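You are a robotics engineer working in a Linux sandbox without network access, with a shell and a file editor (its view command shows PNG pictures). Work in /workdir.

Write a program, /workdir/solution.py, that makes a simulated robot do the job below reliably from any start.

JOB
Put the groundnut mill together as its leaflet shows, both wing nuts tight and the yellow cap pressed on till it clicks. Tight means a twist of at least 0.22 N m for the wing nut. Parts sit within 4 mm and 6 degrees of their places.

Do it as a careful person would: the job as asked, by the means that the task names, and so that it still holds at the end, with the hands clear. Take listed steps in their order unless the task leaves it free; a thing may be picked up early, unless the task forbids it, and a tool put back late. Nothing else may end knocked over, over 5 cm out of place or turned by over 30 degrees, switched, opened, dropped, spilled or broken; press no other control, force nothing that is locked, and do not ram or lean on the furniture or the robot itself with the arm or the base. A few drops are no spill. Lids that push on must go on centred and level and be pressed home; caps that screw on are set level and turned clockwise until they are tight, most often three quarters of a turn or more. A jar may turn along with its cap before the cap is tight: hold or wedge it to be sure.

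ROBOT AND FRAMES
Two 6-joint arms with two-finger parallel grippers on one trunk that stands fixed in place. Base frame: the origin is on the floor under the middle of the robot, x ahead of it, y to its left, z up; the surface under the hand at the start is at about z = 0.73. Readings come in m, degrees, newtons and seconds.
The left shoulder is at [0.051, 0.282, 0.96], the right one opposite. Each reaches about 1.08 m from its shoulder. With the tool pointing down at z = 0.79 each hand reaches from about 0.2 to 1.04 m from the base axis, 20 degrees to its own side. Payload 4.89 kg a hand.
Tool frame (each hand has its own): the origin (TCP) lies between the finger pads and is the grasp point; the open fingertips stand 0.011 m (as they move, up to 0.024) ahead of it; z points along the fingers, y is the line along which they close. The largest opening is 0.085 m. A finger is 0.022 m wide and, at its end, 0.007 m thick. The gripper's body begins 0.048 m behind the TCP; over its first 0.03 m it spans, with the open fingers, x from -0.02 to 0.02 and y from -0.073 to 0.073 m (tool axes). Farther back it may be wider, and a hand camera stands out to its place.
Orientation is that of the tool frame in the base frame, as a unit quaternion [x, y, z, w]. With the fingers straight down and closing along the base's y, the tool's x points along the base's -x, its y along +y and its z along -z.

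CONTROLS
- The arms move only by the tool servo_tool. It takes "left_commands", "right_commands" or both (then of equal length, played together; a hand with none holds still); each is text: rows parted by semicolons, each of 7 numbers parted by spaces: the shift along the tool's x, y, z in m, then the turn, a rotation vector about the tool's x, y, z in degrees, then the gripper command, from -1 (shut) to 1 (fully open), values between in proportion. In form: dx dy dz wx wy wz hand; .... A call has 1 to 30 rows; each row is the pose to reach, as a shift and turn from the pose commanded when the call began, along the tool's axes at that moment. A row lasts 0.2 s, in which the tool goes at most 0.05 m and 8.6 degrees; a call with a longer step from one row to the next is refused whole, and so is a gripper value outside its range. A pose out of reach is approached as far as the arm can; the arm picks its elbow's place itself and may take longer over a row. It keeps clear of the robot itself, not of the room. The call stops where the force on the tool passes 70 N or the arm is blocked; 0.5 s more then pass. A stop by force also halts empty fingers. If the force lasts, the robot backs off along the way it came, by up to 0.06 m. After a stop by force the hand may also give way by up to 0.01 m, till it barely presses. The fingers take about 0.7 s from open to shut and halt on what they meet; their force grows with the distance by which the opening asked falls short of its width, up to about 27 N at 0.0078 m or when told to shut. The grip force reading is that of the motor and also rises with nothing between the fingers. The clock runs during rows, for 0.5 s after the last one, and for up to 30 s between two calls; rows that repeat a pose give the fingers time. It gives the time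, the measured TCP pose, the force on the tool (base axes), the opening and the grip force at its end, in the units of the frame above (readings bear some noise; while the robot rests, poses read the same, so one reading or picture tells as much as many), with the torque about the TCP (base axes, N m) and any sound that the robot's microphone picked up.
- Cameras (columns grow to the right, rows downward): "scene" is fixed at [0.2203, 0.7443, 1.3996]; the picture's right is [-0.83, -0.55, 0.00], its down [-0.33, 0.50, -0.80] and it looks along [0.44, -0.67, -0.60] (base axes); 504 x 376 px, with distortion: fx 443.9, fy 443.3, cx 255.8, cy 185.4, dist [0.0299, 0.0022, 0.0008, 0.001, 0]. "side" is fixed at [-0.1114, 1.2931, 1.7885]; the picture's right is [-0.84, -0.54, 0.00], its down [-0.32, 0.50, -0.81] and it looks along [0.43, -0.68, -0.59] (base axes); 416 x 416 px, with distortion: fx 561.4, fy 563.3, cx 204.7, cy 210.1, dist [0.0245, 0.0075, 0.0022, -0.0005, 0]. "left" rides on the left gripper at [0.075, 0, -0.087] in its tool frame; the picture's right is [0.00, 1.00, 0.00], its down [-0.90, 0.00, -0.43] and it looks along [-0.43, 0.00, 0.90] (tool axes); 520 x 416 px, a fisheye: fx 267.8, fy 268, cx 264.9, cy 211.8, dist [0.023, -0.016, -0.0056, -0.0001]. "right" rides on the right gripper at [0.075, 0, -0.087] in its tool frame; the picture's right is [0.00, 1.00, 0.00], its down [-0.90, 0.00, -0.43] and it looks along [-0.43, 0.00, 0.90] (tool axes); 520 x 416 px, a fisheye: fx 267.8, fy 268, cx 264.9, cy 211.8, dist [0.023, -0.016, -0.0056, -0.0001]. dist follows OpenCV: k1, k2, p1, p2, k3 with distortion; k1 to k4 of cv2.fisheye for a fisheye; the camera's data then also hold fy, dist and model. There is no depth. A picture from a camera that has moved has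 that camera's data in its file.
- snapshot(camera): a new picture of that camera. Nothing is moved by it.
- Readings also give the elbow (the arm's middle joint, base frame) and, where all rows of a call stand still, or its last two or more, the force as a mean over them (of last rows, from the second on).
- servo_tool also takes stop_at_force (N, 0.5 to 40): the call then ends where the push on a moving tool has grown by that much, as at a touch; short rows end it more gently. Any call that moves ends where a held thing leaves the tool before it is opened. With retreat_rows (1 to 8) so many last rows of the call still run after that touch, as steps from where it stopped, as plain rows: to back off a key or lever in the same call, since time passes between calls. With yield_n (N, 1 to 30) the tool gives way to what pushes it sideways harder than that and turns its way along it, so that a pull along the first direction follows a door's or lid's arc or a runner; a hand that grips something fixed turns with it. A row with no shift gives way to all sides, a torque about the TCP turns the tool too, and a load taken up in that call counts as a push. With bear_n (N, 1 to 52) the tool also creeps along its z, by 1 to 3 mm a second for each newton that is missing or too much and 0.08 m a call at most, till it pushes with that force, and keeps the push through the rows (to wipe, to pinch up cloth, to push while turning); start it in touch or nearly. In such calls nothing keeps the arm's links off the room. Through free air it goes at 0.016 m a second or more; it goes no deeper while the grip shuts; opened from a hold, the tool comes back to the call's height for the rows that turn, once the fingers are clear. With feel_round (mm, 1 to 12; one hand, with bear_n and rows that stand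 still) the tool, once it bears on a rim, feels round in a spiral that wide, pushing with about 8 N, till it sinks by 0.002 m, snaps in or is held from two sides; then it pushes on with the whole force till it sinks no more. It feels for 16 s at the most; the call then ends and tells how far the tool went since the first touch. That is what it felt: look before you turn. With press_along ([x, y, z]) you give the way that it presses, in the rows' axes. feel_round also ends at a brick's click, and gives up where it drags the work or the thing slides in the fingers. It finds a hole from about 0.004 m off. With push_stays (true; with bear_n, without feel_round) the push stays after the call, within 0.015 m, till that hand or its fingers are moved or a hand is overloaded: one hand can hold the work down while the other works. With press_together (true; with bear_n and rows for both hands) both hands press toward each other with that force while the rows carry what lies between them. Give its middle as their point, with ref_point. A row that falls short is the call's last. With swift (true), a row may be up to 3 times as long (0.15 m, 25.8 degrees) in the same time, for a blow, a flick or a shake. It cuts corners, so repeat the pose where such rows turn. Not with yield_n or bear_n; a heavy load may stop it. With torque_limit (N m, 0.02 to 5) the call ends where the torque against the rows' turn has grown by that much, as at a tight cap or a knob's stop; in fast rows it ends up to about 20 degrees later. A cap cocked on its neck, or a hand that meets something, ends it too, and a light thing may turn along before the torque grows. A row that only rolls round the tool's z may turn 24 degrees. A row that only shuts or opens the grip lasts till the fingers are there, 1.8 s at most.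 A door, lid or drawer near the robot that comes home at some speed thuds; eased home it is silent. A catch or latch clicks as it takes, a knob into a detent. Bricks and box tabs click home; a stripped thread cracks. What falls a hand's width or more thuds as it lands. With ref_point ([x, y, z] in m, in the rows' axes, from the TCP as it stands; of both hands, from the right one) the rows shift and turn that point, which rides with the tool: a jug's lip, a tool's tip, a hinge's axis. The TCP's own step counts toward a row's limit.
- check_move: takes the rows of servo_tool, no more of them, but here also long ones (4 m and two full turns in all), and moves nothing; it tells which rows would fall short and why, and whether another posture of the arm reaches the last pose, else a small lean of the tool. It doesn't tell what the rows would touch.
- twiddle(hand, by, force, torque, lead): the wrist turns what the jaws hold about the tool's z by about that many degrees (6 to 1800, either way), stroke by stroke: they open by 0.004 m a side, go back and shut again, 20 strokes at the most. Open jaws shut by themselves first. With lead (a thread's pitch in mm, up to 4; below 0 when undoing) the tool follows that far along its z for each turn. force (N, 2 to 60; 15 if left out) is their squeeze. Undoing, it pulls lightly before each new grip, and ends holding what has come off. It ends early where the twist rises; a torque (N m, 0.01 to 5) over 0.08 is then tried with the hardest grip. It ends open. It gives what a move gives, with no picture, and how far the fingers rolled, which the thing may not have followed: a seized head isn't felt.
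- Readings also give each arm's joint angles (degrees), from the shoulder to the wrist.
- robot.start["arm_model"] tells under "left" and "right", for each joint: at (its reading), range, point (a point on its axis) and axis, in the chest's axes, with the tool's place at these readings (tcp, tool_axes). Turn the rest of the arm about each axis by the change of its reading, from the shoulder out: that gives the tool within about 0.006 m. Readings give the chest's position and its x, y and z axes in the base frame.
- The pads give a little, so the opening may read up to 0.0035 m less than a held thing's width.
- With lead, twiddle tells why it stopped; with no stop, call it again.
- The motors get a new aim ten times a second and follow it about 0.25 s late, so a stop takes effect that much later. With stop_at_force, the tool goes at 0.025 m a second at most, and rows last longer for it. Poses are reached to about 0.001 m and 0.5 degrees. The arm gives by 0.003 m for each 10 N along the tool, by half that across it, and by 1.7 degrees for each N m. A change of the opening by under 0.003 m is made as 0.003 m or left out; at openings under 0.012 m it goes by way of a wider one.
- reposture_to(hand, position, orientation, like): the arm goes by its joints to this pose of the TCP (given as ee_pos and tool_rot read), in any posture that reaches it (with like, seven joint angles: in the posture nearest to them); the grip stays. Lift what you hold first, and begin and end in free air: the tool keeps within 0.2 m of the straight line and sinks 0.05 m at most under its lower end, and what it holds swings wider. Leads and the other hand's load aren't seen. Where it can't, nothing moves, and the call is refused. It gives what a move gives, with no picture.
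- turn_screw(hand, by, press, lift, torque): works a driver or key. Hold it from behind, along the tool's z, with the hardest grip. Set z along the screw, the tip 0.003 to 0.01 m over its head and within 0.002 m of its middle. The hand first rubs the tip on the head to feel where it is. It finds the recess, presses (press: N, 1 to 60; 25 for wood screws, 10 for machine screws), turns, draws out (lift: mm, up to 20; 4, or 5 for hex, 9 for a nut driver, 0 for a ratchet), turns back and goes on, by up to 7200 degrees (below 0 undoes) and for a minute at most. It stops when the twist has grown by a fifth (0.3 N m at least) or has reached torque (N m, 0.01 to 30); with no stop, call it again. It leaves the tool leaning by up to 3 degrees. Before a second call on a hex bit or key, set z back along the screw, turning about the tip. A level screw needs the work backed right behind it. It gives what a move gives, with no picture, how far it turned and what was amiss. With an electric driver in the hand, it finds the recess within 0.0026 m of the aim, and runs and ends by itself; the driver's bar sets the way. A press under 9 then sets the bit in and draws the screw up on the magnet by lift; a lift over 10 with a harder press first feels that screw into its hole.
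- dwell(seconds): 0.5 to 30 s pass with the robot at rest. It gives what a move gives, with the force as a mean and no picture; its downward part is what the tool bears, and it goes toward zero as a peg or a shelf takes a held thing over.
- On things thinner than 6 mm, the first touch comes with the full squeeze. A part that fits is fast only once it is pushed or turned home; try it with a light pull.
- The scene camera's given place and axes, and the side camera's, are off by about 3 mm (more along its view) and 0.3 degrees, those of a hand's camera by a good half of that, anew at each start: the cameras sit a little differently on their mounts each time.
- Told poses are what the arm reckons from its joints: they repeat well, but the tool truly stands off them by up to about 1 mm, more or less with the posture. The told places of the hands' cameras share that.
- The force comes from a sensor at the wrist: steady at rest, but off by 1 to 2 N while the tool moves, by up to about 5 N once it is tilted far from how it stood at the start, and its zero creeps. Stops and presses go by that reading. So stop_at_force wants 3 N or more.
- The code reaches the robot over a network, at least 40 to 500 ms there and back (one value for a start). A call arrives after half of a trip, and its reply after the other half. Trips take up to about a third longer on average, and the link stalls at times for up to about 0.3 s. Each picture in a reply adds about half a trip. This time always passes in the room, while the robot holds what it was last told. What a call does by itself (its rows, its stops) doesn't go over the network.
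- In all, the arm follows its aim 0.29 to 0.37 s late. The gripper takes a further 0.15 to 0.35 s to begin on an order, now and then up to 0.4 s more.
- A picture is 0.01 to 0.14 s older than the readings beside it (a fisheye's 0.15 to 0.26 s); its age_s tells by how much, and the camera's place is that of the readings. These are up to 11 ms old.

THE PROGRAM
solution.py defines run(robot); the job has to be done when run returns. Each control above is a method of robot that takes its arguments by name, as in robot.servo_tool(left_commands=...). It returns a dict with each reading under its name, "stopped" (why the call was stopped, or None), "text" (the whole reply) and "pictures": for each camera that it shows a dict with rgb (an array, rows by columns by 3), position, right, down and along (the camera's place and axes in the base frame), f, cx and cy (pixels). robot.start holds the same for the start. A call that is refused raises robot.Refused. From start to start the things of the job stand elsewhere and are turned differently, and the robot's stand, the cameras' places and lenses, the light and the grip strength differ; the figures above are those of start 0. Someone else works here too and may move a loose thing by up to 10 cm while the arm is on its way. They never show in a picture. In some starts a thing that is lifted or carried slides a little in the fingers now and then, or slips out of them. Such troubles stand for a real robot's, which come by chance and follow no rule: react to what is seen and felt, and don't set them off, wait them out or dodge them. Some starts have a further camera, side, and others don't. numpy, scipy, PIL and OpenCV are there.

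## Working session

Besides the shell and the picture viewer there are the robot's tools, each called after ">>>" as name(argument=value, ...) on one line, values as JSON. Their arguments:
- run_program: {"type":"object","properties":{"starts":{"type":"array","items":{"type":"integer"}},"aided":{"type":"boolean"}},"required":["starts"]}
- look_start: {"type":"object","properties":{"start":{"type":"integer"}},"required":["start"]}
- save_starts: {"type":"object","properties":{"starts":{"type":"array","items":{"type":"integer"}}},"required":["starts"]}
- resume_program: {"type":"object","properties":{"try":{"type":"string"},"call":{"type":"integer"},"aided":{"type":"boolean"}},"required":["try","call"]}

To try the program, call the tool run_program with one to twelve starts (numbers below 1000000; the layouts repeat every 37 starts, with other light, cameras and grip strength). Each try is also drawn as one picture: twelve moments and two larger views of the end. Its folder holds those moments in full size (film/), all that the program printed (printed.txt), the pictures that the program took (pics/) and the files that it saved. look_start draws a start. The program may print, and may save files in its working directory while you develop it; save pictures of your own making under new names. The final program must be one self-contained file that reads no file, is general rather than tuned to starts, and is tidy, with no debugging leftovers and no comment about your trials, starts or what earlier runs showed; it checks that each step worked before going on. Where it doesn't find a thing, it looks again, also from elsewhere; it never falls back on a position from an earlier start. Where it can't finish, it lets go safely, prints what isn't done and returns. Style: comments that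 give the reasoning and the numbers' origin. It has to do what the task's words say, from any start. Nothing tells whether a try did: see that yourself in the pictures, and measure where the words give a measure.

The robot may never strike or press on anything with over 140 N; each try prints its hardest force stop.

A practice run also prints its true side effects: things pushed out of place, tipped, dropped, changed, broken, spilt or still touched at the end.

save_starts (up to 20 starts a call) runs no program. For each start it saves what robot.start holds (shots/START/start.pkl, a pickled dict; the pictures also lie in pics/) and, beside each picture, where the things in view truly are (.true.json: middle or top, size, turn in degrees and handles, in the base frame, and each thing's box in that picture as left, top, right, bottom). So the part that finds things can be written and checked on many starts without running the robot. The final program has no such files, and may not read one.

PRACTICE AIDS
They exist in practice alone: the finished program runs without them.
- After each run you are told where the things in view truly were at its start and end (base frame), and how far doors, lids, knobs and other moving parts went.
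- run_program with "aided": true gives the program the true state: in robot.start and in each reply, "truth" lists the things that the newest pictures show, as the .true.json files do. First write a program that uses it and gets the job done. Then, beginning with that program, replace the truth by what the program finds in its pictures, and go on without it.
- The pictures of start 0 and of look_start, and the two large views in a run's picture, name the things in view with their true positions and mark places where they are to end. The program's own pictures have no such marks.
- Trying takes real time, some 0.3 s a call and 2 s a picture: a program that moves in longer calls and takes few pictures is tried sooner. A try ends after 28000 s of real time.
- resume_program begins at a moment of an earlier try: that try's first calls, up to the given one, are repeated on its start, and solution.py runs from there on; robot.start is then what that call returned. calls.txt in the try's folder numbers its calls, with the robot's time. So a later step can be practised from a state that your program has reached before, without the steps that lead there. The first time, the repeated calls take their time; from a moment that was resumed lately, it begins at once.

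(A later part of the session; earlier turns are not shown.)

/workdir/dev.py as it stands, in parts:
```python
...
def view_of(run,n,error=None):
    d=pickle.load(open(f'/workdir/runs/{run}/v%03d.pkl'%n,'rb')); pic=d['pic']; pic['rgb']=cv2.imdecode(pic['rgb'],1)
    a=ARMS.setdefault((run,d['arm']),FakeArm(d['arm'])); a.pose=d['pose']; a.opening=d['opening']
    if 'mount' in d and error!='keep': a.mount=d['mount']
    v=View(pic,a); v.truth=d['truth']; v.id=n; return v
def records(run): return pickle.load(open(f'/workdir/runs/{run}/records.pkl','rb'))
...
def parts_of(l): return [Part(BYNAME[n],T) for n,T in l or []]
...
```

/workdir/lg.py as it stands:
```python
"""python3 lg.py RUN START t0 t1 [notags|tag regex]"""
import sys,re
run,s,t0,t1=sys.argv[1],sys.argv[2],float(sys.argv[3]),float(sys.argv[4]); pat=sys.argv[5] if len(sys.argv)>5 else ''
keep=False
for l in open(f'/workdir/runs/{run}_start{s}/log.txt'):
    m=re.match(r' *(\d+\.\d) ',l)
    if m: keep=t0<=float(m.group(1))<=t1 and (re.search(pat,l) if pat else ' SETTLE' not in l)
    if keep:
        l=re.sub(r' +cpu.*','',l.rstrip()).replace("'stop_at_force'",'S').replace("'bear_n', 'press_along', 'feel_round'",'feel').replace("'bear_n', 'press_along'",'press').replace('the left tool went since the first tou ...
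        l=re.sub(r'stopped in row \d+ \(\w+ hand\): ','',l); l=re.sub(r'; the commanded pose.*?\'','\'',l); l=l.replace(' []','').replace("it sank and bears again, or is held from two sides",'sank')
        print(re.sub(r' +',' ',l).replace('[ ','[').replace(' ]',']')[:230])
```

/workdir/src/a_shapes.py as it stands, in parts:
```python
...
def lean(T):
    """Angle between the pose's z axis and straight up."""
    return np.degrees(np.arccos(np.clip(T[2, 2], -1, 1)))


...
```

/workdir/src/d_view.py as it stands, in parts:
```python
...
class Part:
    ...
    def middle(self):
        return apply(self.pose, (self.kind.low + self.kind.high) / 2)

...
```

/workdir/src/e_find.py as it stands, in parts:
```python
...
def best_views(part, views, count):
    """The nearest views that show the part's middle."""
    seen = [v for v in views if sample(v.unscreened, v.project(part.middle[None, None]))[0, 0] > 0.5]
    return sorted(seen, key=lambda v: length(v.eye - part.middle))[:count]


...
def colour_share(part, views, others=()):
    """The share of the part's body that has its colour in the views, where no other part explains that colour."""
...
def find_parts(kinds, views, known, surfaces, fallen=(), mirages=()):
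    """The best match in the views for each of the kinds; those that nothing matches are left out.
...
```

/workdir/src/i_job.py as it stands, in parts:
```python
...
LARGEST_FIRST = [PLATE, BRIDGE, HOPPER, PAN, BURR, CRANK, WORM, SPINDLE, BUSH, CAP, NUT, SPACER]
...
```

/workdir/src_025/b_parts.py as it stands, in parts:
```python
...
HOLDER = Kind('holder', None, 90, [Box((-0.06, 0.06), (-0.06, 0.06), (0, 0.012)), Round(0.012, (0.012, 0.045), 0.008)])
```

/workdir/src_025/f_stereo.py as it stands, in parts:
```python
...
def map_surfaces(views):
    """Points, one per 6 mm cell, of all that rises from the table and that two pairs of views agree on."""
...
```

```bash
cd /workdir; python3 lg.py 027 34 600 660 '^ *[0-9.]+ [A-Z]' | head -12; python3 lg.py 027 6 825 845 '^ *[0-9.]+ [A-Z]'; python3 lg.py 027 4 520 545 '^ *[0-9.]+ [A-Z]'; grep -h TARGET runs/027_*/log.txt | awk '{for(i=1;i<=NF;i++) if($i=="sup") printf "%s ", $(i+1)}'; echo; for s in 34 0 6; do t=$(grep 'PLAN crank' runs/027_start$s/log.txt | tail -1 | awk '{print $1}'); python3 lg.py 027 $s $t 3000 | grep -A40 'LOAD crank' | grep -B40 'SEATED crank'| cut -c1-170; done
```

```text
 607.5 REFIT hopper [0.7026 0.3678 0.7599] sup 0.70 moved [-0.7 0.6 0.] rot [0. 0. 0.] ERR [-0.4 0.8 -0.1] tilt 0/0.0 [59]
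 622.9 LOAD hopper [0.8608 0.1491 0.9933] sup 0.60 moved [-0.1 -0. -1.5] rot [-0.7 -0.7 -0.7] ERR [-0.2 0.1 -0.7] tilt 3/1.2 why 0.62 [60]
 622.9 TARGET base [0.8603 0.1496 0.8232] sup 0.19 moved [0.1 0.7 0.] rot [0. 0. 0.] ERR [0.3 1.6 0.2] yaw -0.5 tilt 0/0.0 [60]
 622.9 RETRY why the base is not where it was
 622.9 STEP 241 recover 8 hopper
 659.7 MILL base [0.8602 0.1487 0.8232] sup 0.43 moved [0. -0.2 0.] rot [0. 0. -0.1] ERR [0.2 0.7 0.2] yaw -0.5 tilt 0/0.0 [61, 62]
 659.7 REFIT spindle [0.8603 0.1483 0.8514] sup 0.39 moved [0.1 -0. 0.] rot [0. 0. 1.3] ERR [-0.7 0.3 -0.6] yaw 6.8 tilt 0/0.0 [61, 62]
 659.7 SEATED hopper [0.8602 0.1483 0.8396] sup 0.12 moved [-0. -0.5 -1.3] rot [0. 0. -0.] ERR [159.2 -218.7 79.6] tilt 0/0.0 colour 0.0537 [61, 62]
 659.7 SEATED hopper [0.8615 0.1506 0.9613] sup 0.13 moved [1.2 1.9 120.4] rot [-3.3 2.6 -0.] ERR [160.5 -216.4 201.3] tilt 0/4.2 colour 0.1134 [61, 62]
 825.4 REFIT bridge [0.6002 0.0248 0.7356] sup 0.68 moved [1.5 0.7 0.] rot [0. 0. 0.] ERR [0.2 -0.2 -0.4] yaw -0.2 tilt 0/0.0 [97]
 840.8 LOAD bridge [0.8521 0.0024 0.963] sup 0.44 moved [1. -0.1 3.7] rot [0.1 0. 0.] ERR [0.1 -0.6 0.] yaw 0.2 tilt 0/0.3 why 0.63 [98]
 840.8 TARGET base [0.8562 0.0012 0.8232] sup 0.53 moved [3.9 -1.2 0.] rot [0. 0. -0.3] ERR [1.2 -1.8 0.2] yaw 0.1 tilt 0/0.0 [98]
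 840.8 RETRY why the base is not where it was
 840.8 STEP 382 recover 11 bridge
 523.9 REFIT hopper [0.72 0.3471 0.7599] sup 0.70 moved [-0.3 0.6 0.] rot [0. 0. 0.] ERR [0. 0.1 -0.1] tilt 0/0.0 [58]
 539.1 LOAD hopper [0.7973 0.1692 0.9916] sup 0.46 moved [0.2 1.6 -0.7] rot [-2.3 -0.5 -2.2] ERR [-0.7 0.2 -1.4] tilt 3/3.6 why 0.63 [59]
 539.1 TARGET base [0.7989 0.1687 0.8232] sup 0.20 moved [0.8 0.6 0.] rot [0. 0. 0.3] ERR [0.9 -0.3 0.2] yaw 0.5 tilt 0/0.0 [59]
 539.1 RETRY why the base is not where it was
 539.1 STEP 240 recover 8 hopper
0.41 0.35 0.51 0.46 0.57 0.59 0.50 0.42 0.28 0.32 0.44 0.44 0.54 0.42 0.53 0.42 0.33 0.39 0.41 0.41 0.39 0.53 0.41 0.33 0.22 0.43 0.41 0.30 0.46 0.34 0.38 0.42 0.48 0.56 0.61 0.58 0.60 0.72 0.59 0.53 0.34 0.63 0.51 0.49 0.61 0.56 0.66 0.59 0.33 0.28 0.40 0.50 0.49 0.47 0.55 0.50 0.46 0.44 0.19 0.40 0.44 0.49 0.47 0.48 0.38 0.48 0.38 0.41 0.35 0.43 0.44 0.44 0.54 0.44 0.43 0.20 0.44 0.49 0.43 0.41 0.41 0.42 0.50 0.43 0.36 0.37 0.53 0.50 0.43 0.53 0.50 0.47 0.47 0.39 0.45 0.53 0.30 0.37 0.40 0.43 0.41 0.39 0.30 0.58 0.58 0.50 0.43 0.44 0.37 0.26 0.49 0.55 0.35 0.41 
1628.3 LOAD crank [0.82 0.1592 0.9894] sup 0.48 moved [-0.2 -0.1 -0.5] rot [0. 0.7 -0.] ERR [-0. -0.8 0.4] yaw 0.3 tilt 0/0.8 why 0.49 [143]
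1628.3 TARGET base [0.858 0.1488 0.8232] sup 0.48 moved [-1.6 0.2 0.] rot [0. 0. 0.] ERR [-2. 0.8 0.2] yaw -0.4 tilt 0/0.0 [143]
1630.9 . 656 l 6 [0.8593 0.1485 0.9929] roll -96.7 tilt 1.0 w 0.0257 F [0.0, -0.9, -0.4] tw 0.01
1633.3 . 657 l 7 [0.861 0.1485 0.9777] roll -96.1 tilt 0.8 w 0.0257 F [-1.0, -0.5, -0.9] tw 0.01 [S]
1636.0 . 658 l 11 [0.8602 0.1476 0.9578] roll -96.5 tilt 0.8 w 0.0257 F [-0.4, -1.4, 1.2] tw -0.00 [S] ['F']
1636.0 LOWERED foot 0.1956 through 0.197
1637.7 . 659 l 4 [0.86 0.1477 0.9578] roll -87.3 tilt 0.8 w 0.0257 F [-0.9, 0.0, 0.5] tw 0.04
1640.0 . 660 l 4 [0.86 0.1477 0.9578] roll -87.3 tilt 0.8 w 0.0379 F [-0.4, -0.3, 0.6] tw 0.02
1641.5 . 661 l 3 [0.8599 0.1477 0.9823] roll -87.3 tilt 0.8 w 0.0379 F [0.4, -0.7, 0.2] tw 0.02
1643.5 . 662 l 5 [0.8598 0.1475 1.0277] roll -87.3 tilt 0.8 w 0.0379 F [0.2, -1.0, 0.2] tw 0.02
1646.2 . 663 l 6 [0.8594 0.1486 1.0267] roll -85.0 tilt 0.3 w 0.0847 F [0.1, -0.7, 0.6] tw 0.02
1649.7 . 665 l 11 [0.8598 0.1484 1.0264] roll 95.0 tilt 0.0 w 0.0847 F [-0.6, -0.8, 1.1] tw 0.02
1649.7 MILL base [0.8599 0.1485 0.8232] sup 0.40 moved [0.2 -0.1 0.] rot [0. 0. 0.1] ERR [-0.1 0.5 0.2] yaw -0.3 tilt 0/0.0 [144, 145]
1649.7 REFIT spindle [0.8594 0.1483 0.8514] sup 0.39 moved [-0.8 0.4 0.] rot [0. 0. -0.7] ERR [-0.6 0.3 -0.6] yaw 7.0 tilt 0/0.0 [144, 145]
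1649.7 SEATED crank [0.818 0.1538 0.9551] sup 0.48 moved [0.1 0.3 2.1] rot [0. 0. -0.5] ERR [0. 0.8 1.1] yaw -0.6 tilt 1/0.0 colour 0.8869 [144, 145]
1486.0 LOAD crank [0.738 0.1859 0.9898] sup 0.56 moved [-0.2 -0.1 -0.5] rot [0. 1. 0.] ERR [1. -0.1 0.8] yaw 0.0 tilt 0/1.0 why 0.56 [139]
1486.0 TARGET base [0.755 0.1466 0.8232] sup 0.53 moved [-0.8 -0.7 0.] rot [0. 0. -0.1] ERR [-1. -1.4 0.2] yaw 0.2 tilt 0/0.0 [139]
1488.2 . 663 l 6 [0.7565 0.1474 0.9924] roll 37.6 tilt 1.3 w 0.0256 F [0.2, -0.8, -1.0] tw -0.02
1490.3 . 664 l 7 [0.7561 0.1476 0.9782] roll 37.0 tilt 1.3 w 0.0256 F [0.1, -0.8, -1.4] tw -0.02 [S]
1492.8 . 665 l 11 [0.756 0.1481 0.9577] roll 37.5 tilt 1.3 w 0.0256 F [0.2, -0.9, 0.6] tw -0.03 [S] ['F']
1492.8 LOWERED foot 0.1956 through 0.197
1494.9 . 666 l 7 [0.7556 0.1482 0.9577] roll 12.4 tilt 1.3 w 0.0256 F [0.0, 0.1, -0.1] tw -0.03
1497.0 . 667 l 4 [0.7557 0.1482 0.9577] roll 12.4 tilt 1.3 w 0.0382 F [0.2, -0.1, -0.4] tw 0.00
1498.3 . 668 l 3 [0.7558 0.1479 0.9826] roll 12.4 tilt 1.3 w 0.0382 F [0.3, -0.7, -0.4] tw 0.00
1500.0 . 669 l 5 [0.7557 0.148 1.0267] roll 12.4 tilt 1.3 w 0.0382 F [-0.1, 0.2, -0.7] tw -0.00
1504.5 . 670 l 14 [0.7563 0.1474 1.0275] roll 85.1 tilt 0.4 w 0.0850 F [0.0, -0.3, -0.3] tw -0.01
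1507.6 . 672 l 11 [0.7563 0.1473 1.0275] roll -95.0 tilt 0.2 w 0.0850 F [0.3, -0.5, -0.1] tw 0.00
1507.6 MILL base [0.7553 0.1478 0.8232] sup 0.41 moved [-0.4 0.4 0.] rot [0. 0. 0.1] ERR [-0.7 -0.2 0.2] yaw 0.4 tilt 0/0.0 [140, 141]
1507.6 REFIT spindle [0.7557 0.148 0.8514] sup 0.34 moved [-0.1 -0.2 0.] rot [0. 0. -0.2] ERR [-0.3 0. -0.6] yaw -8.0 tilt 0/0.0 [140, 141]
1507.6 SEATED crank [0.7542 0.1903 0.9545] sup 0.42 moved [-0.7 0.5 1.5] rot [0. 0. 0.8] ERR [0.2 -0.7 0.5] yaw -0.2 tilt 1/0.0 colour 0.9092 [140, 141]
1520.2 LOAD crank [0.8649 -0.0388 0.9899] sup 0.47 moved [-0.6 -0.1 -0.2] rot [0. 0.3 0.1] ERR [-0.1 0.2 -0.1] yaw -0.9 tilt 0/0.6 why 0.47 [145]
1520.2 TARGET base [0.8538 0.0026 0.8232] sup 0.43 moved [-0.9 -0.7 0.] rot [0. 0. -0.1] ERR [-1.2 -0.4 0.2] yaw -0.3 tilt 0/0.0 [145]
1522.3 . 687 l 6 [0.8513 0.0011 0.9952] roll 34.7 tilt 15.6 w 0.0255 F [-0.5, -0.9, 0.6] tw 0.06
1524.4 . 688 l 7 [0.8512 0.0013 0.9805] roll 34.1 tilt 15.5 w 0.0255 F [0.1, -0.2, 0.1] tw 0.05 [S]
1527.0 . 689 l 11 [0.8508 0.0011 0.9601] roll 34.2 tilt 15.6 w 0.0255 F [0.5, -0.3, 1.4] tw 0.04 [S] ['F']
1527.0 LOWERED foot 0.1952 through 0.197
1528.9 . 690 l 6 [0.8507 0.0022 0.9602] roll 15.1 tilt 15.7 w 0.0255 F [-0.1, -1.3, 1.1] tw 0.04
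1530.8 . 691 l 4 [0.8507 0.0022 0.9602] roll 15.1 tilt 15.7 w 0.0381 F [-0.5, -1.1, 0.9] tw 0.06
1532.0 . 692 l 3 [0.8505 0.0022 0.9856] roll 15.1 tilt 15.7 w 0.0381 F [-0.1, -0.7, 0.5] tw 0.06
1533.8 . 693 l 5 [0.8503 0.0022 1.0263] roll 15.1 tilt 15.7 w 0.0381 F [-1.2, -0.8, 0.8] tw 0.05
1538.0 . 694 l 14 [0.8156 0.0244 1.0272] roll 84.7 tilt 0.3 w 0.0850 F [-0.2, -1.1, 1.8] tw 0.04
1541.1 . 696 l 11 [0.8157 0.0243 1.0273] roll -95.0 tilt 0.1 w 0.0850 F [-0.5, -1.9, 1.5] tw 0.04
1541.1 MILL base [0.855 0.0031 0.8232] sup 0.42 moved [0.3 -0.1 0.] rot [0. 0. -0.1] ERR [-0. 0.1 0.2] yaw -0.3 tilt 0/0.0 [146, 147]
1541.1 REFIT spindle [0.8543 0.0012 0.8514] sup 0.29 moved [-0.7 -0.8 0.] rot [0. 0. 0.2] ERR [-0.7 -0.8 -0.6] yaw -8.9 tilt 0/0.0 [146, 147]
1541.1 SEATED crank [0.8516 -0.0403 0.9541] sup 0.39 moved [0.8 0.1 1.1] rot [0. 0. 0.8] ERR [-0.4 -0.3 0.1] yaw -0.1 tilt 0/0.0 colour 0.913 [146, 147]
1541.1 SEATED crank [0.8509 -0.0414 0.9548] sup 0.36 moved [0.1 -1. 1.8] rot [1.6 -1.1 1.3] ERR [-1.1 -1.4 0.8] yaw 0.3 tilt 0/1.9 colour 0.9152 [146, 147]
```

```bash
cd /workdir; python3 lg.py 027 4 868 990 | cut -c1-200 | head -40; python3 lg.py 027 0 1130 1146 | cut -c1-200; python3 lg.py 027 15 995 1010| cut -c1-200;  python3 lg.py 027 0 245 262| cut -c1-200; python3 lg.py 027 6 105 125| cut -c1-200
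```

```text
 873.7 . 394 l 19 [0.5568 -0.0255 0.9966] roll -26.9 tilt 0.2 w 0.0300 F [-0.2, 0.5, 0.1] tw 0.02
 876.5 . 395 l 11 [0.5558 -0.0242 0.7923] roll -27.0 tilt 0.0 w 0.0300 F [-0.5, 0.2, 1.1] tw 0.01
 876.5 REFIT wing nut [0.5574 -0.0242 0.7387] sup 0.46 moved [1.2 0.8 0.] rot [0. 0. -2.] ERR [0.4 -0.2 -0.3] yaw 0.6 tilt 0/0.0 [103]
 878.5 . 397 l 6 [0.5573 -0.024 0.7928] roll -29.3 tilt 0.0 w 0.0300 F [-0.7, -0.1, 0.6] tw 0.00
 881.1 . 398 l 10 [0.5569 -0.0248 0.7575] roll -29.2 tilt 0.0 w 0.0300 F [-0.4, 0.3, 0.9] tw 0.00 [S]
 883.0 . 399 l 4 [0.557 -0.0248 0.7574] roll -29.2 tilt 0.0 w 0.0165 F [-0.4, 0.2, 0.6] tw 0.01
 884.5 . 400 l 4 [0.5572 -0.0248 0.7694] roll -29.2 tilt 0.0 w 0.0165 F [0.2, 0.2, 0.2] tw 0.01
 886.3 . 401 l 26 [0.6059 0.056 0.7697] roll -32.4 tilt 0.1 w 0.0035 F [-1.2, -0.1, 0.9] tw -0.00 ['the held thing left the tool']
 886.3 RETRY why the wing nut slipped out of the fingers
 886.3 STEP 401 recover 12 wing nut
 887.4 . 402 l 15 [0.6056 0.0559 0.8348] roll -32.3 tilt 0.3 w 0.0000 F [-0.5, 0.1, -0.2] tw 0.02 ['the held thing left the tool']
 887.4 RETRY why the left hand met something
 887.4 STEP 402 recover 12 wing nut
 890.5 . 403 l 12 [0.6053 0.0561 1.0494] roll -32.3 tilt 0.2 w 0.0000 F [-1.1, 0.7, 0.1] tw 0.02
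 895.9 . 404 l 24 [0.6625 0.493 1.0498] roll -19.8 tilt 0.2 w 0.0850 F [0.0, -0.2, 0.1] tw 0.02
 897.3 . 406 l 3 [0.7019 0.4925 1.0502] roll -18.6 tilt 0.5 w 0.0850 F [-1.1, 0.6, 0.4] tw 0.01
 899.8 . 408 l 9 [0.8014 0.4735 1.0501] roll -15.0 tilt 14.9 w 0.0850 F [-0.5, 1.2, 0.4] tw 0.02
 901.4 . 410 l 4 [0.8418 0.4731 1.05] roll -14.7 tilt 14.9 w 0.0850 F [-0.8, 0.6, 0.2] tw 0.04
 905.1 . 412 l 15 [0.7419 0.3722 1.0496] roll 72.7 tilt 0.3 w 0.0850 F [-0.4, 0.4, -0.3] tw 0.01
 906.4 . 414 l 3 [0.7822 0.3732 1.0499] roll 73.4 tilt 0.3 w 0.0850 F [-0.9, 0.7, -0.1] tw 0.03
 910.2 . 416 l 15 [0.7809 0.1935 1.0506] roll 7.5 tilt 15.3 w 0.0850 F [-0.7, 1.0, 0.1] tw 0.04
 911.7 . 418 l 4 [0.8222 0.1928 1.0496] roll 7.1 tilt 14.9 w 0.0850 F [-1.0, 0.7, 0.0] tw 0.04
 915.5 . 420 l 15 [0.742 0.1322 1.0496] roll -67.1 tilt 0.4 w 0.0850 F [-0.5, 0.6, 0.7] tw 0.01
 916.8 . 422 l 3 [0.7814 0.1329 1.0499] roll -68.5 tilt 0.3 w 0.0850 F [0.2, 0.8, 0.2] tw 0.01
 920.6 . 424 l 15 [0.6421 0.1734 1.0509] roll 10.5 tilt 0.2 w 0.0850 F [-0.4, 0.8, 0.5] tw 0.01
 921.9 . 426 l 3 [0.6815 0.1729 1.0496] roll 10.2 tilt 0.3 w 0.0850 F [-0.2, 0.9, 0.4] tw 0.01
 923.7 . 428 l 5 [0.6812 0.1733 1.0796] roll 10.2 tilt 0.3 w 0.0850 F [0.0, 0.4, 0.8] tw 0.01
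 928.6 . 429 l 21 [0.4506 0.4994 1.0808] roll -30.6 tilt 0.3 w 0.0850 F [-0.7, 0.7, 0.3] tw -0.00
 933.6 . 430 r 22 [0.6621 -0.1273 1.0793] roll -14.4 tilt 0.1 w 0.0850 F [-0.4, -0.4, 0.9] tw 0.00
 935.1 . 431 r 4 [0.6621 -0.1274 1.0506] roll -14.4 tilt 0.1 w 0.0850 F [0.4, -0.8, 0.9] tw -0.02
 936.4 . 433 r 3 [0.7016 -0.1268 1.0496] roll -13.6 tilt 0.2 w 0.0850 F [-0.4, -0.7, 0.5] tw -0.01
 939.0 . 435 r 9 [0.8016 -0.1571 1.0502] roll -10.1 tilt 15.0 w 0.0850 F [-0.2, -1.1, 1.2] tw -0.02
 940.5 . 437 r 4 [0.8416 -0.1572 1.0499] roll -9.7 tilt 15.1 w 0.0850 F [-0.2, -1.1, 0.9] tw -0.01
 944.3 . 439 r 15 [0.7425 -0.0067 1.05] roll 58.5 tilt 0.2 w 0.0850 F [-0.4, -1.0, 0.8] tw 0.00
 945.6 . 441 r 3 [0.7816 -0.0071 1.0498] roll 59.6 tilt 0.5 w 0.0850 F [0.4, 0.3, 0.9] tw 0.00
 951.4 . 443 r 25 [0.722 -0.1374 1.0503] roll -92.5 tilt 0.3 w 0.0850 F [0.3, -0.3, 0.7] tw 0.00
 952.7 . 445 r 3 [0.7611 -0.1372 1.0491] roll -91.8 tilt 0.3 w 0.0850 F [-0.3, -0.2, 0.8] tw 0.00
 952.7 SURVEY [104, 105, 106, 107]
 952.7 MILL base [0.7984 0.1687 0.8232] sup 0.46 moved [0.3 -0. 0.] rot [0. 0. -0.1] ERR [0.4 -0.3 0.2] yaw 0.7 tilt 0/0.0 [110, 112, 114, 120]
 952.7 FOUND
1131.8 . 495 l 10 [0.9066 0.0792 0.7948] roll 108.8 tilt 15.3 w 0.0302 F [-1.0, -0.6, 0.3] tw -0.02
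1131.8 REFIT wing nut [0.9076 0.0768 0.7387] sup 0.36 moved [1.1 0.2 0.] rot [0. 0. -1.3] ERR [-0.4 -0.2 -0.3] yaw 0.9 tilt 0/0.0 [109]
1133.9 . 497 l 6 [0.908 0.0799 0.7948] roll 107.0 tilt 14.6 w 0.0302 F [-1.1, -1.2, 0.4] tw -0.03
1136.6 . 498 l 10 [0.9076 0.0793 0.7598] roll 106.9 tilt 15.3 w 0.0302 F [-1.2, -1.1, 0.7] tw -0.04 [S]
1138.7 . 499 l 4 [0.9076 0.0793 0.7599] roll 106.9 tilt 15.3 w 0.0166 F [-1.3, -0.6, 0.4] tw -0.03
1140.5 . 500 l 5 [0.9074 0.0793 0.7861] roll 106.9 tilt 15.3 w 0.0166 F [-1.1, -1.3, -0.6] tw -0.01
1142.1 . 501 l 24 [0.8953 0.1569 0.7856] roll 104.2 tilt 15.5 w 0.0000 F [-1.0, -1.7, -0.1] tw -0.03 ['the held thing left the tool']
1142.1 RETRY why the wing nut slipped out of the fingers
1142.1 STEP 501 recover 13 wing nut
1145.6 . 502 l 14 [0.8954 0.1571 1.0499] roll 104.2 tilt 15.4 w 0.0000 F [-0.8, -0.6, -0.5] tw -0.01
 996.1 . 436 l 6 [0.8972 0.0697 0.7927] roll 97.5 tilt 0.3 w 0.0296 F [-0.4, -0.1, 0.0] tw 0.02
 996.1 REFIT wing nut [0.8988 0.0698 0.7387] sup 0.34 moved [1.3 -0.3 0.] rot [0. 0. -0.4] ERR [-0.2 -0.2 -0.3] yaw 0.7 tilt 0/0.0 [86]
 998.2 . 438 l 6 [0.8987 0.0695 0.7926] roll 96.9 tilt 0.2 w 0.0296 F [0.2, -0.6, 0.5] tw 0.01
1000.7 . 439 l 9 [0.8992 0.0703 0.7581] roll 97.0 tilt 0.3 w 0.0296 F [-0.3, -0.4, 1.0] tw 0.02 [S]
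1002.6 . 440 l 4 [0.8993 0.07 0.7574] roll 97.0 tilt 0.3 w 0.0164 F [0.0, -0.8, 0.9] tw 0.02
1004.2 . 441 l 4 [0.8993 0.0703 0.7824] roll 97.0 tilt 0.3 w 0.0164 F [0.2, -0.3, 0.1] tw 0.04
1006.3 . 442 l 24 [0.8944 0.1721 0.7809] roll 93.2 tilt 0.3 w 0.0000 F [-0.1, -0.7, 0.6] tw 0.03 ['the held thing left the tool']
1006.3 RETRY why the wing nut slipped out of the fingers
1006.3 STEP 442 recover 13 wing nut
1009.4 . 443 l 12 [0.8947 0.1719 0.9992] roll 93.3 tilt 0.3 w 0.0000 F [-0.1, -0.3, -0.3] tw 0.03
 245.8 . 118 l 5 [0.557 0.3889 0.7896] roll 35.4 tilt 29.8 w 0.0706 F [-1.3, 0.9, 1.3] tw 0.03
 245.8 REFIT burr [0.5596 0.3918 0.7372] sup 0.66 moved [-0.3 -0.2 0.] rot [0. 0. 1.9] ERR [0.6 -0.2 0.2] yaw -1.8 tilt 0/0.0 [36]
 248.0 . 120 l 6 [0.5573 0.3903 0.7891] roll 37.2 tilt 29.8 w 0.0706 F [-0.5, 1.4, 1.1] tw 0.02
 250.5 . 121 l 9 [0.5567 0.3891 0.7548] roll 37.4 tilt 29.8 w 0.0706 F [0.0, 1.0, 0.5] tw 0.03 [S]
 252.6 . 122 l 4 [0.5566 0.3891 0.755] roll 37.4 tilt 30.1 w 0.0572 F [-0.6, 1.0, 1.5] tw 0.05
 254.2 . 123 l 4 [0.5564 0.3891 0.7674] roll 37.4 tilt 30.0 w 0.0572 F [-0.6, 1.2, -2.5] tw 0.04
 256.9 . 124 l 29 [0.5765 0.3231 0.771] roll 30.2 tilt 28.7 w 0.0000 F [-1.5, 2.1, 1.1] tw 0.03 ['the held thing left the tool']
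 256.9 RETRY why the burr slipped out of the fingers
 256.9 STEP 124 recover 3 burr
 260.7 . 125 l 15 [0.5762 0.3233 1.0502] roll 30.1 tilt 28.7 w 0.0000 F [-1.1, 0.7, 0.5] tw 0.03
 107.6 . 55 l 20 [0.6218 0.2975 0.9614] roll 43.9 tilt 0.2 w 0.0428 F [0.7, -1.9, 0.8] tw 0.03
 109.9 . 56 l 8 [0.6224 0.2975 0.8159] roll 43.9 tilt 0.3 w 0.0428 F [-0.1, -1.1, 0.6] tw -0.01
 109.9 REFIT bush [0.6223 0.2973 0.7477] sup 0.42 moved [0.1 -0.5 0.] rot [0. 0. 0.] ERR [-0.7 -0.7 -0.3] tilt 0/0.0 [23]
 111.9 . 58 l 6 [0.6222 0.297 0.816] roll 43.9 tilt 0.4 w 0.0428 F [0.6, -0.4, 1.1] tw -0.02
 114.6 . 59 l 10 [0.6229 0.2975 0.7804] roll 43.8 tilt 0.4 w 0.0428 F [0.8, -0.6, 1.1] tw -0.00 [S]
 116.5 . 60 l 4 [0.6226 0.2973 0.7805] roll 44.0 tilt 0.4 w 0.0319 F [0.9, -1.0, 0.2] tw 0.00
 118.0 . 61 l 4 [0.6224 0.2974 0.7919] roll 44.1 tilt 0.3 w 0.0319 F [0.1, -1.6, -0.8] tw 0.01
 119.7 . 62 l 22 [0.6604 0.2489 0.8431] roll 45.1 tilt 0.5 w 0.0000 F [-0.2, 0.0, 0.4] tw 0.01 ['the held thing left the tool']
 119.7 RETRY why the bush slipped out of the fingers
 119.7 STEP 62 recover 0 bush
 122.8 . 63 l 12 [0.6602 0.2489 1.05] roll 45.0 tilt 0.4 w 0.0000 F [0.4, -1.0, -0.2] tw 0.01
```

```bash
cd /workdir; cat > t_b.py <<'E'
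from dev import *
import sys
# scores of real parts and of the best chance matches, with the clutter share from the first survey
for run in sys.argv[1:]:
    R=records(run); sv=[i for i,r in enumerate(R) if r['tag']=='survey']
    first=None
    for i in sv[:2]:
        V=[view_of(run,n) for n in R[i]['views']]; f=[r for r in R[i:] if r['tag']=='found'][0]
        surf=map_surfaces(V); V=V[::2]
        fl=[r for r in R[i:] if r['mill']][0]; mill=parts_of(fl['mill']); loose=[p for p in parts_of(fl['loose']) if p.kind is not HOLDER]
        if first is None: first=(V,mill+loose); continue
        kinds=sorted([p.kind for p in loose],key=LARGEST_FIRST.index)
        real=find_parts(kinds,V,mill,surf)
        print(run,'real',[(p.kind.name[:4],round(p.score[0],2),round(float(colour_share(p,best_views(p,first[0],4),first[1])),2)) for p in real])
        out=[]
        for k in LARGEST_FIRST:
            for p in find_parts([k],V,mill+real,surf,fallen={k}):
                out.append((p.kind.name[:4],round(p.score[0],2),round(float(colour_share(p,best_views(p,first[0],4),first[1])),2),p.middle[:2].round(2).tolist(),int(lean(p.pose))))
        print('   fake',out)
E
timeout 550 python3 t_b.py 027_start7 027_start33 027_start0 027_start6 027_start34 027_start4 2>&1 | sed 's/np.float64//g'
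```

```text
027_start7 real [('cran', (0.75), 0.21), ('cap', (0.76), 0.17)]
   fake [('cran', (0.21), 0.42, [1.13, -0.02], 0), ('worm', (0.38), 0.86, [1.08, -0.09], 0), ('spin', (0.4), 0.71, [1.07, 0.0], 91), ('bush', (0.24), 0.81, [0.85, -0.27], 0), ('cap', (0.27), 0.89, [0.86, -0.27], 86)]
027_start33 real [('plat', (0.75), 0.06), ('brid', (0.91), 0.06), ('hopp', (0.93), 0.13), ('burr', (0.81), 0.11), ('cran', (0.81), 0.15), ('worm', (0.83), 0.16), ('spin', (0.4), 0.04), ('cap', (0.83), 0.18), ('wing', (0.61), 0.2), ('wing', (0.59), 0.17), ('spac', (0.87), 0.05), ('spac', (0.81), 0.03), ('spac', (0.75), 0.03), ('spac', (0.68), 0.03)]
   fake [('plat', (0.22), 0.06, [0.72, 0.04], 0), ('pan', (0.22), 0.8, [1.13, -0.07], 0), ('worm', (0.36), 0.85, [1.01, -0.11], 0), ('spin', (0.49), 0.78, [1.01, -0.02], 92), ('wing', (0.28), 0.19, [0.6, -0.13], 0), ('spac', (0.27), 0.64, [0.76, 0.3], 0)]
027_start0 real [('plat', (0.9), 0.09), ('brid', (0.93), 0.07), ('hopp', (1.0), 0.13), ('cran', (0.69), 0.1), ('worm', (0.87), 0.1), ('cap', (0.91), 0.16), ('wing', (0.6), 0.14), ('wing', (0.6), 0.17), ('spac', (0.79), 0.04), ('spac', (0.77), 0.05), ('spac', (0.71), 0.05), ('spac', (0.54), 0.03)]
   fake [('burr', (0.95), 0.01, [0.58, 0.35], 0), ('worm', (0.42), 0.88, [0.97, -0.09], 0), ('spin', (0.4), 0.8, [0.97, 0.23], 93), ('cap', (0.21), 0.17, [0.52, -0.15], 86), ('wing', (0.25), 0.14, [0.52, -0.15], 0), ('spac', (0.22), 0.0, [0.59, 0.33], 90)]
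027_start6 real [('plat', (0.7), 0.11), ('brid', (0.85), 0.08), ('hopp', (0.96), 0.12), ('pan', (0.8), 0.12), ('burr', (0.85), 0.08), ('cran', (0.72), 0.08), ('worm', (0.74), 0.07), ('spin', (0.49), 0.01), ('cap', (0.82), 0.14), ('wing', (0.57), 0.15), ('wing', (0.54), 0.19), ('spac', (0.8), 0.04), ('spac', (0.76), 0.04), ('spac', (0.68), 0.02), ('spac', (0.61), 0.03)]
   fake [('worm', (0.44), 0.83, [1.02, -0.14], 69), ('spin', (0.38), 0.83, [1.01, -0.05], 92), ('bush', (0.84), 0.02, [0.64, 0.27], 0), ('cap', (0.48), 0.0, [0.64, 0.27], 0), ('wing', (0.32), 0.0, [0.64, 0.27], 0), ('spac', (0.28), 0.67, [0.73, 0.27], 0)]
027_start34 real [('brid', (0.88), 0.06), ('hopp', (0.93), 0.1), ('cran', (0.72), 0.2), ('cap', (0.92), 0.18), ('wing', (0.71), 0.22), ('wing', (0.61), 0.16), ('spac', (0.79), 0.02), ('spac', (0.72), 0.02)]
   fake [('hopp', (0.23), 0.45, [1.0, 0.04], 0), ('worm', (0.39), 0.89, [1.02, -0.01], 0), ('spin', (0.37), 0.75, [1.01, 0.13], 89), ('cap', (0.25), 0.82, [0.75, -0.38], 100), ('wing', (0.3), 0.22, [0.66, 0.04], 0)]
027_start4 real [('brid', (0.98), 0.07), ('hopp', (1.01), 0.09), ('cran', (0.66), 0.16), ('cap', (0.89), 0.19), ('wing', (0.59), 0.16), ('wing', (0.52), 0.3), ('spac', (0.75), 0.01), ('spac', (0.59), 0.04)]
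   fake [('worm', (0.39), 0.89, [1.01, -0.02], 0), ('spin', (0.45), 0.74, [1.01, 0.1], 92), ('wing', (0.21), 0.16, [0.91, -0.05], 0), ('spac', (0.2), 0.46, [0.88, 0.58], 0)]
```

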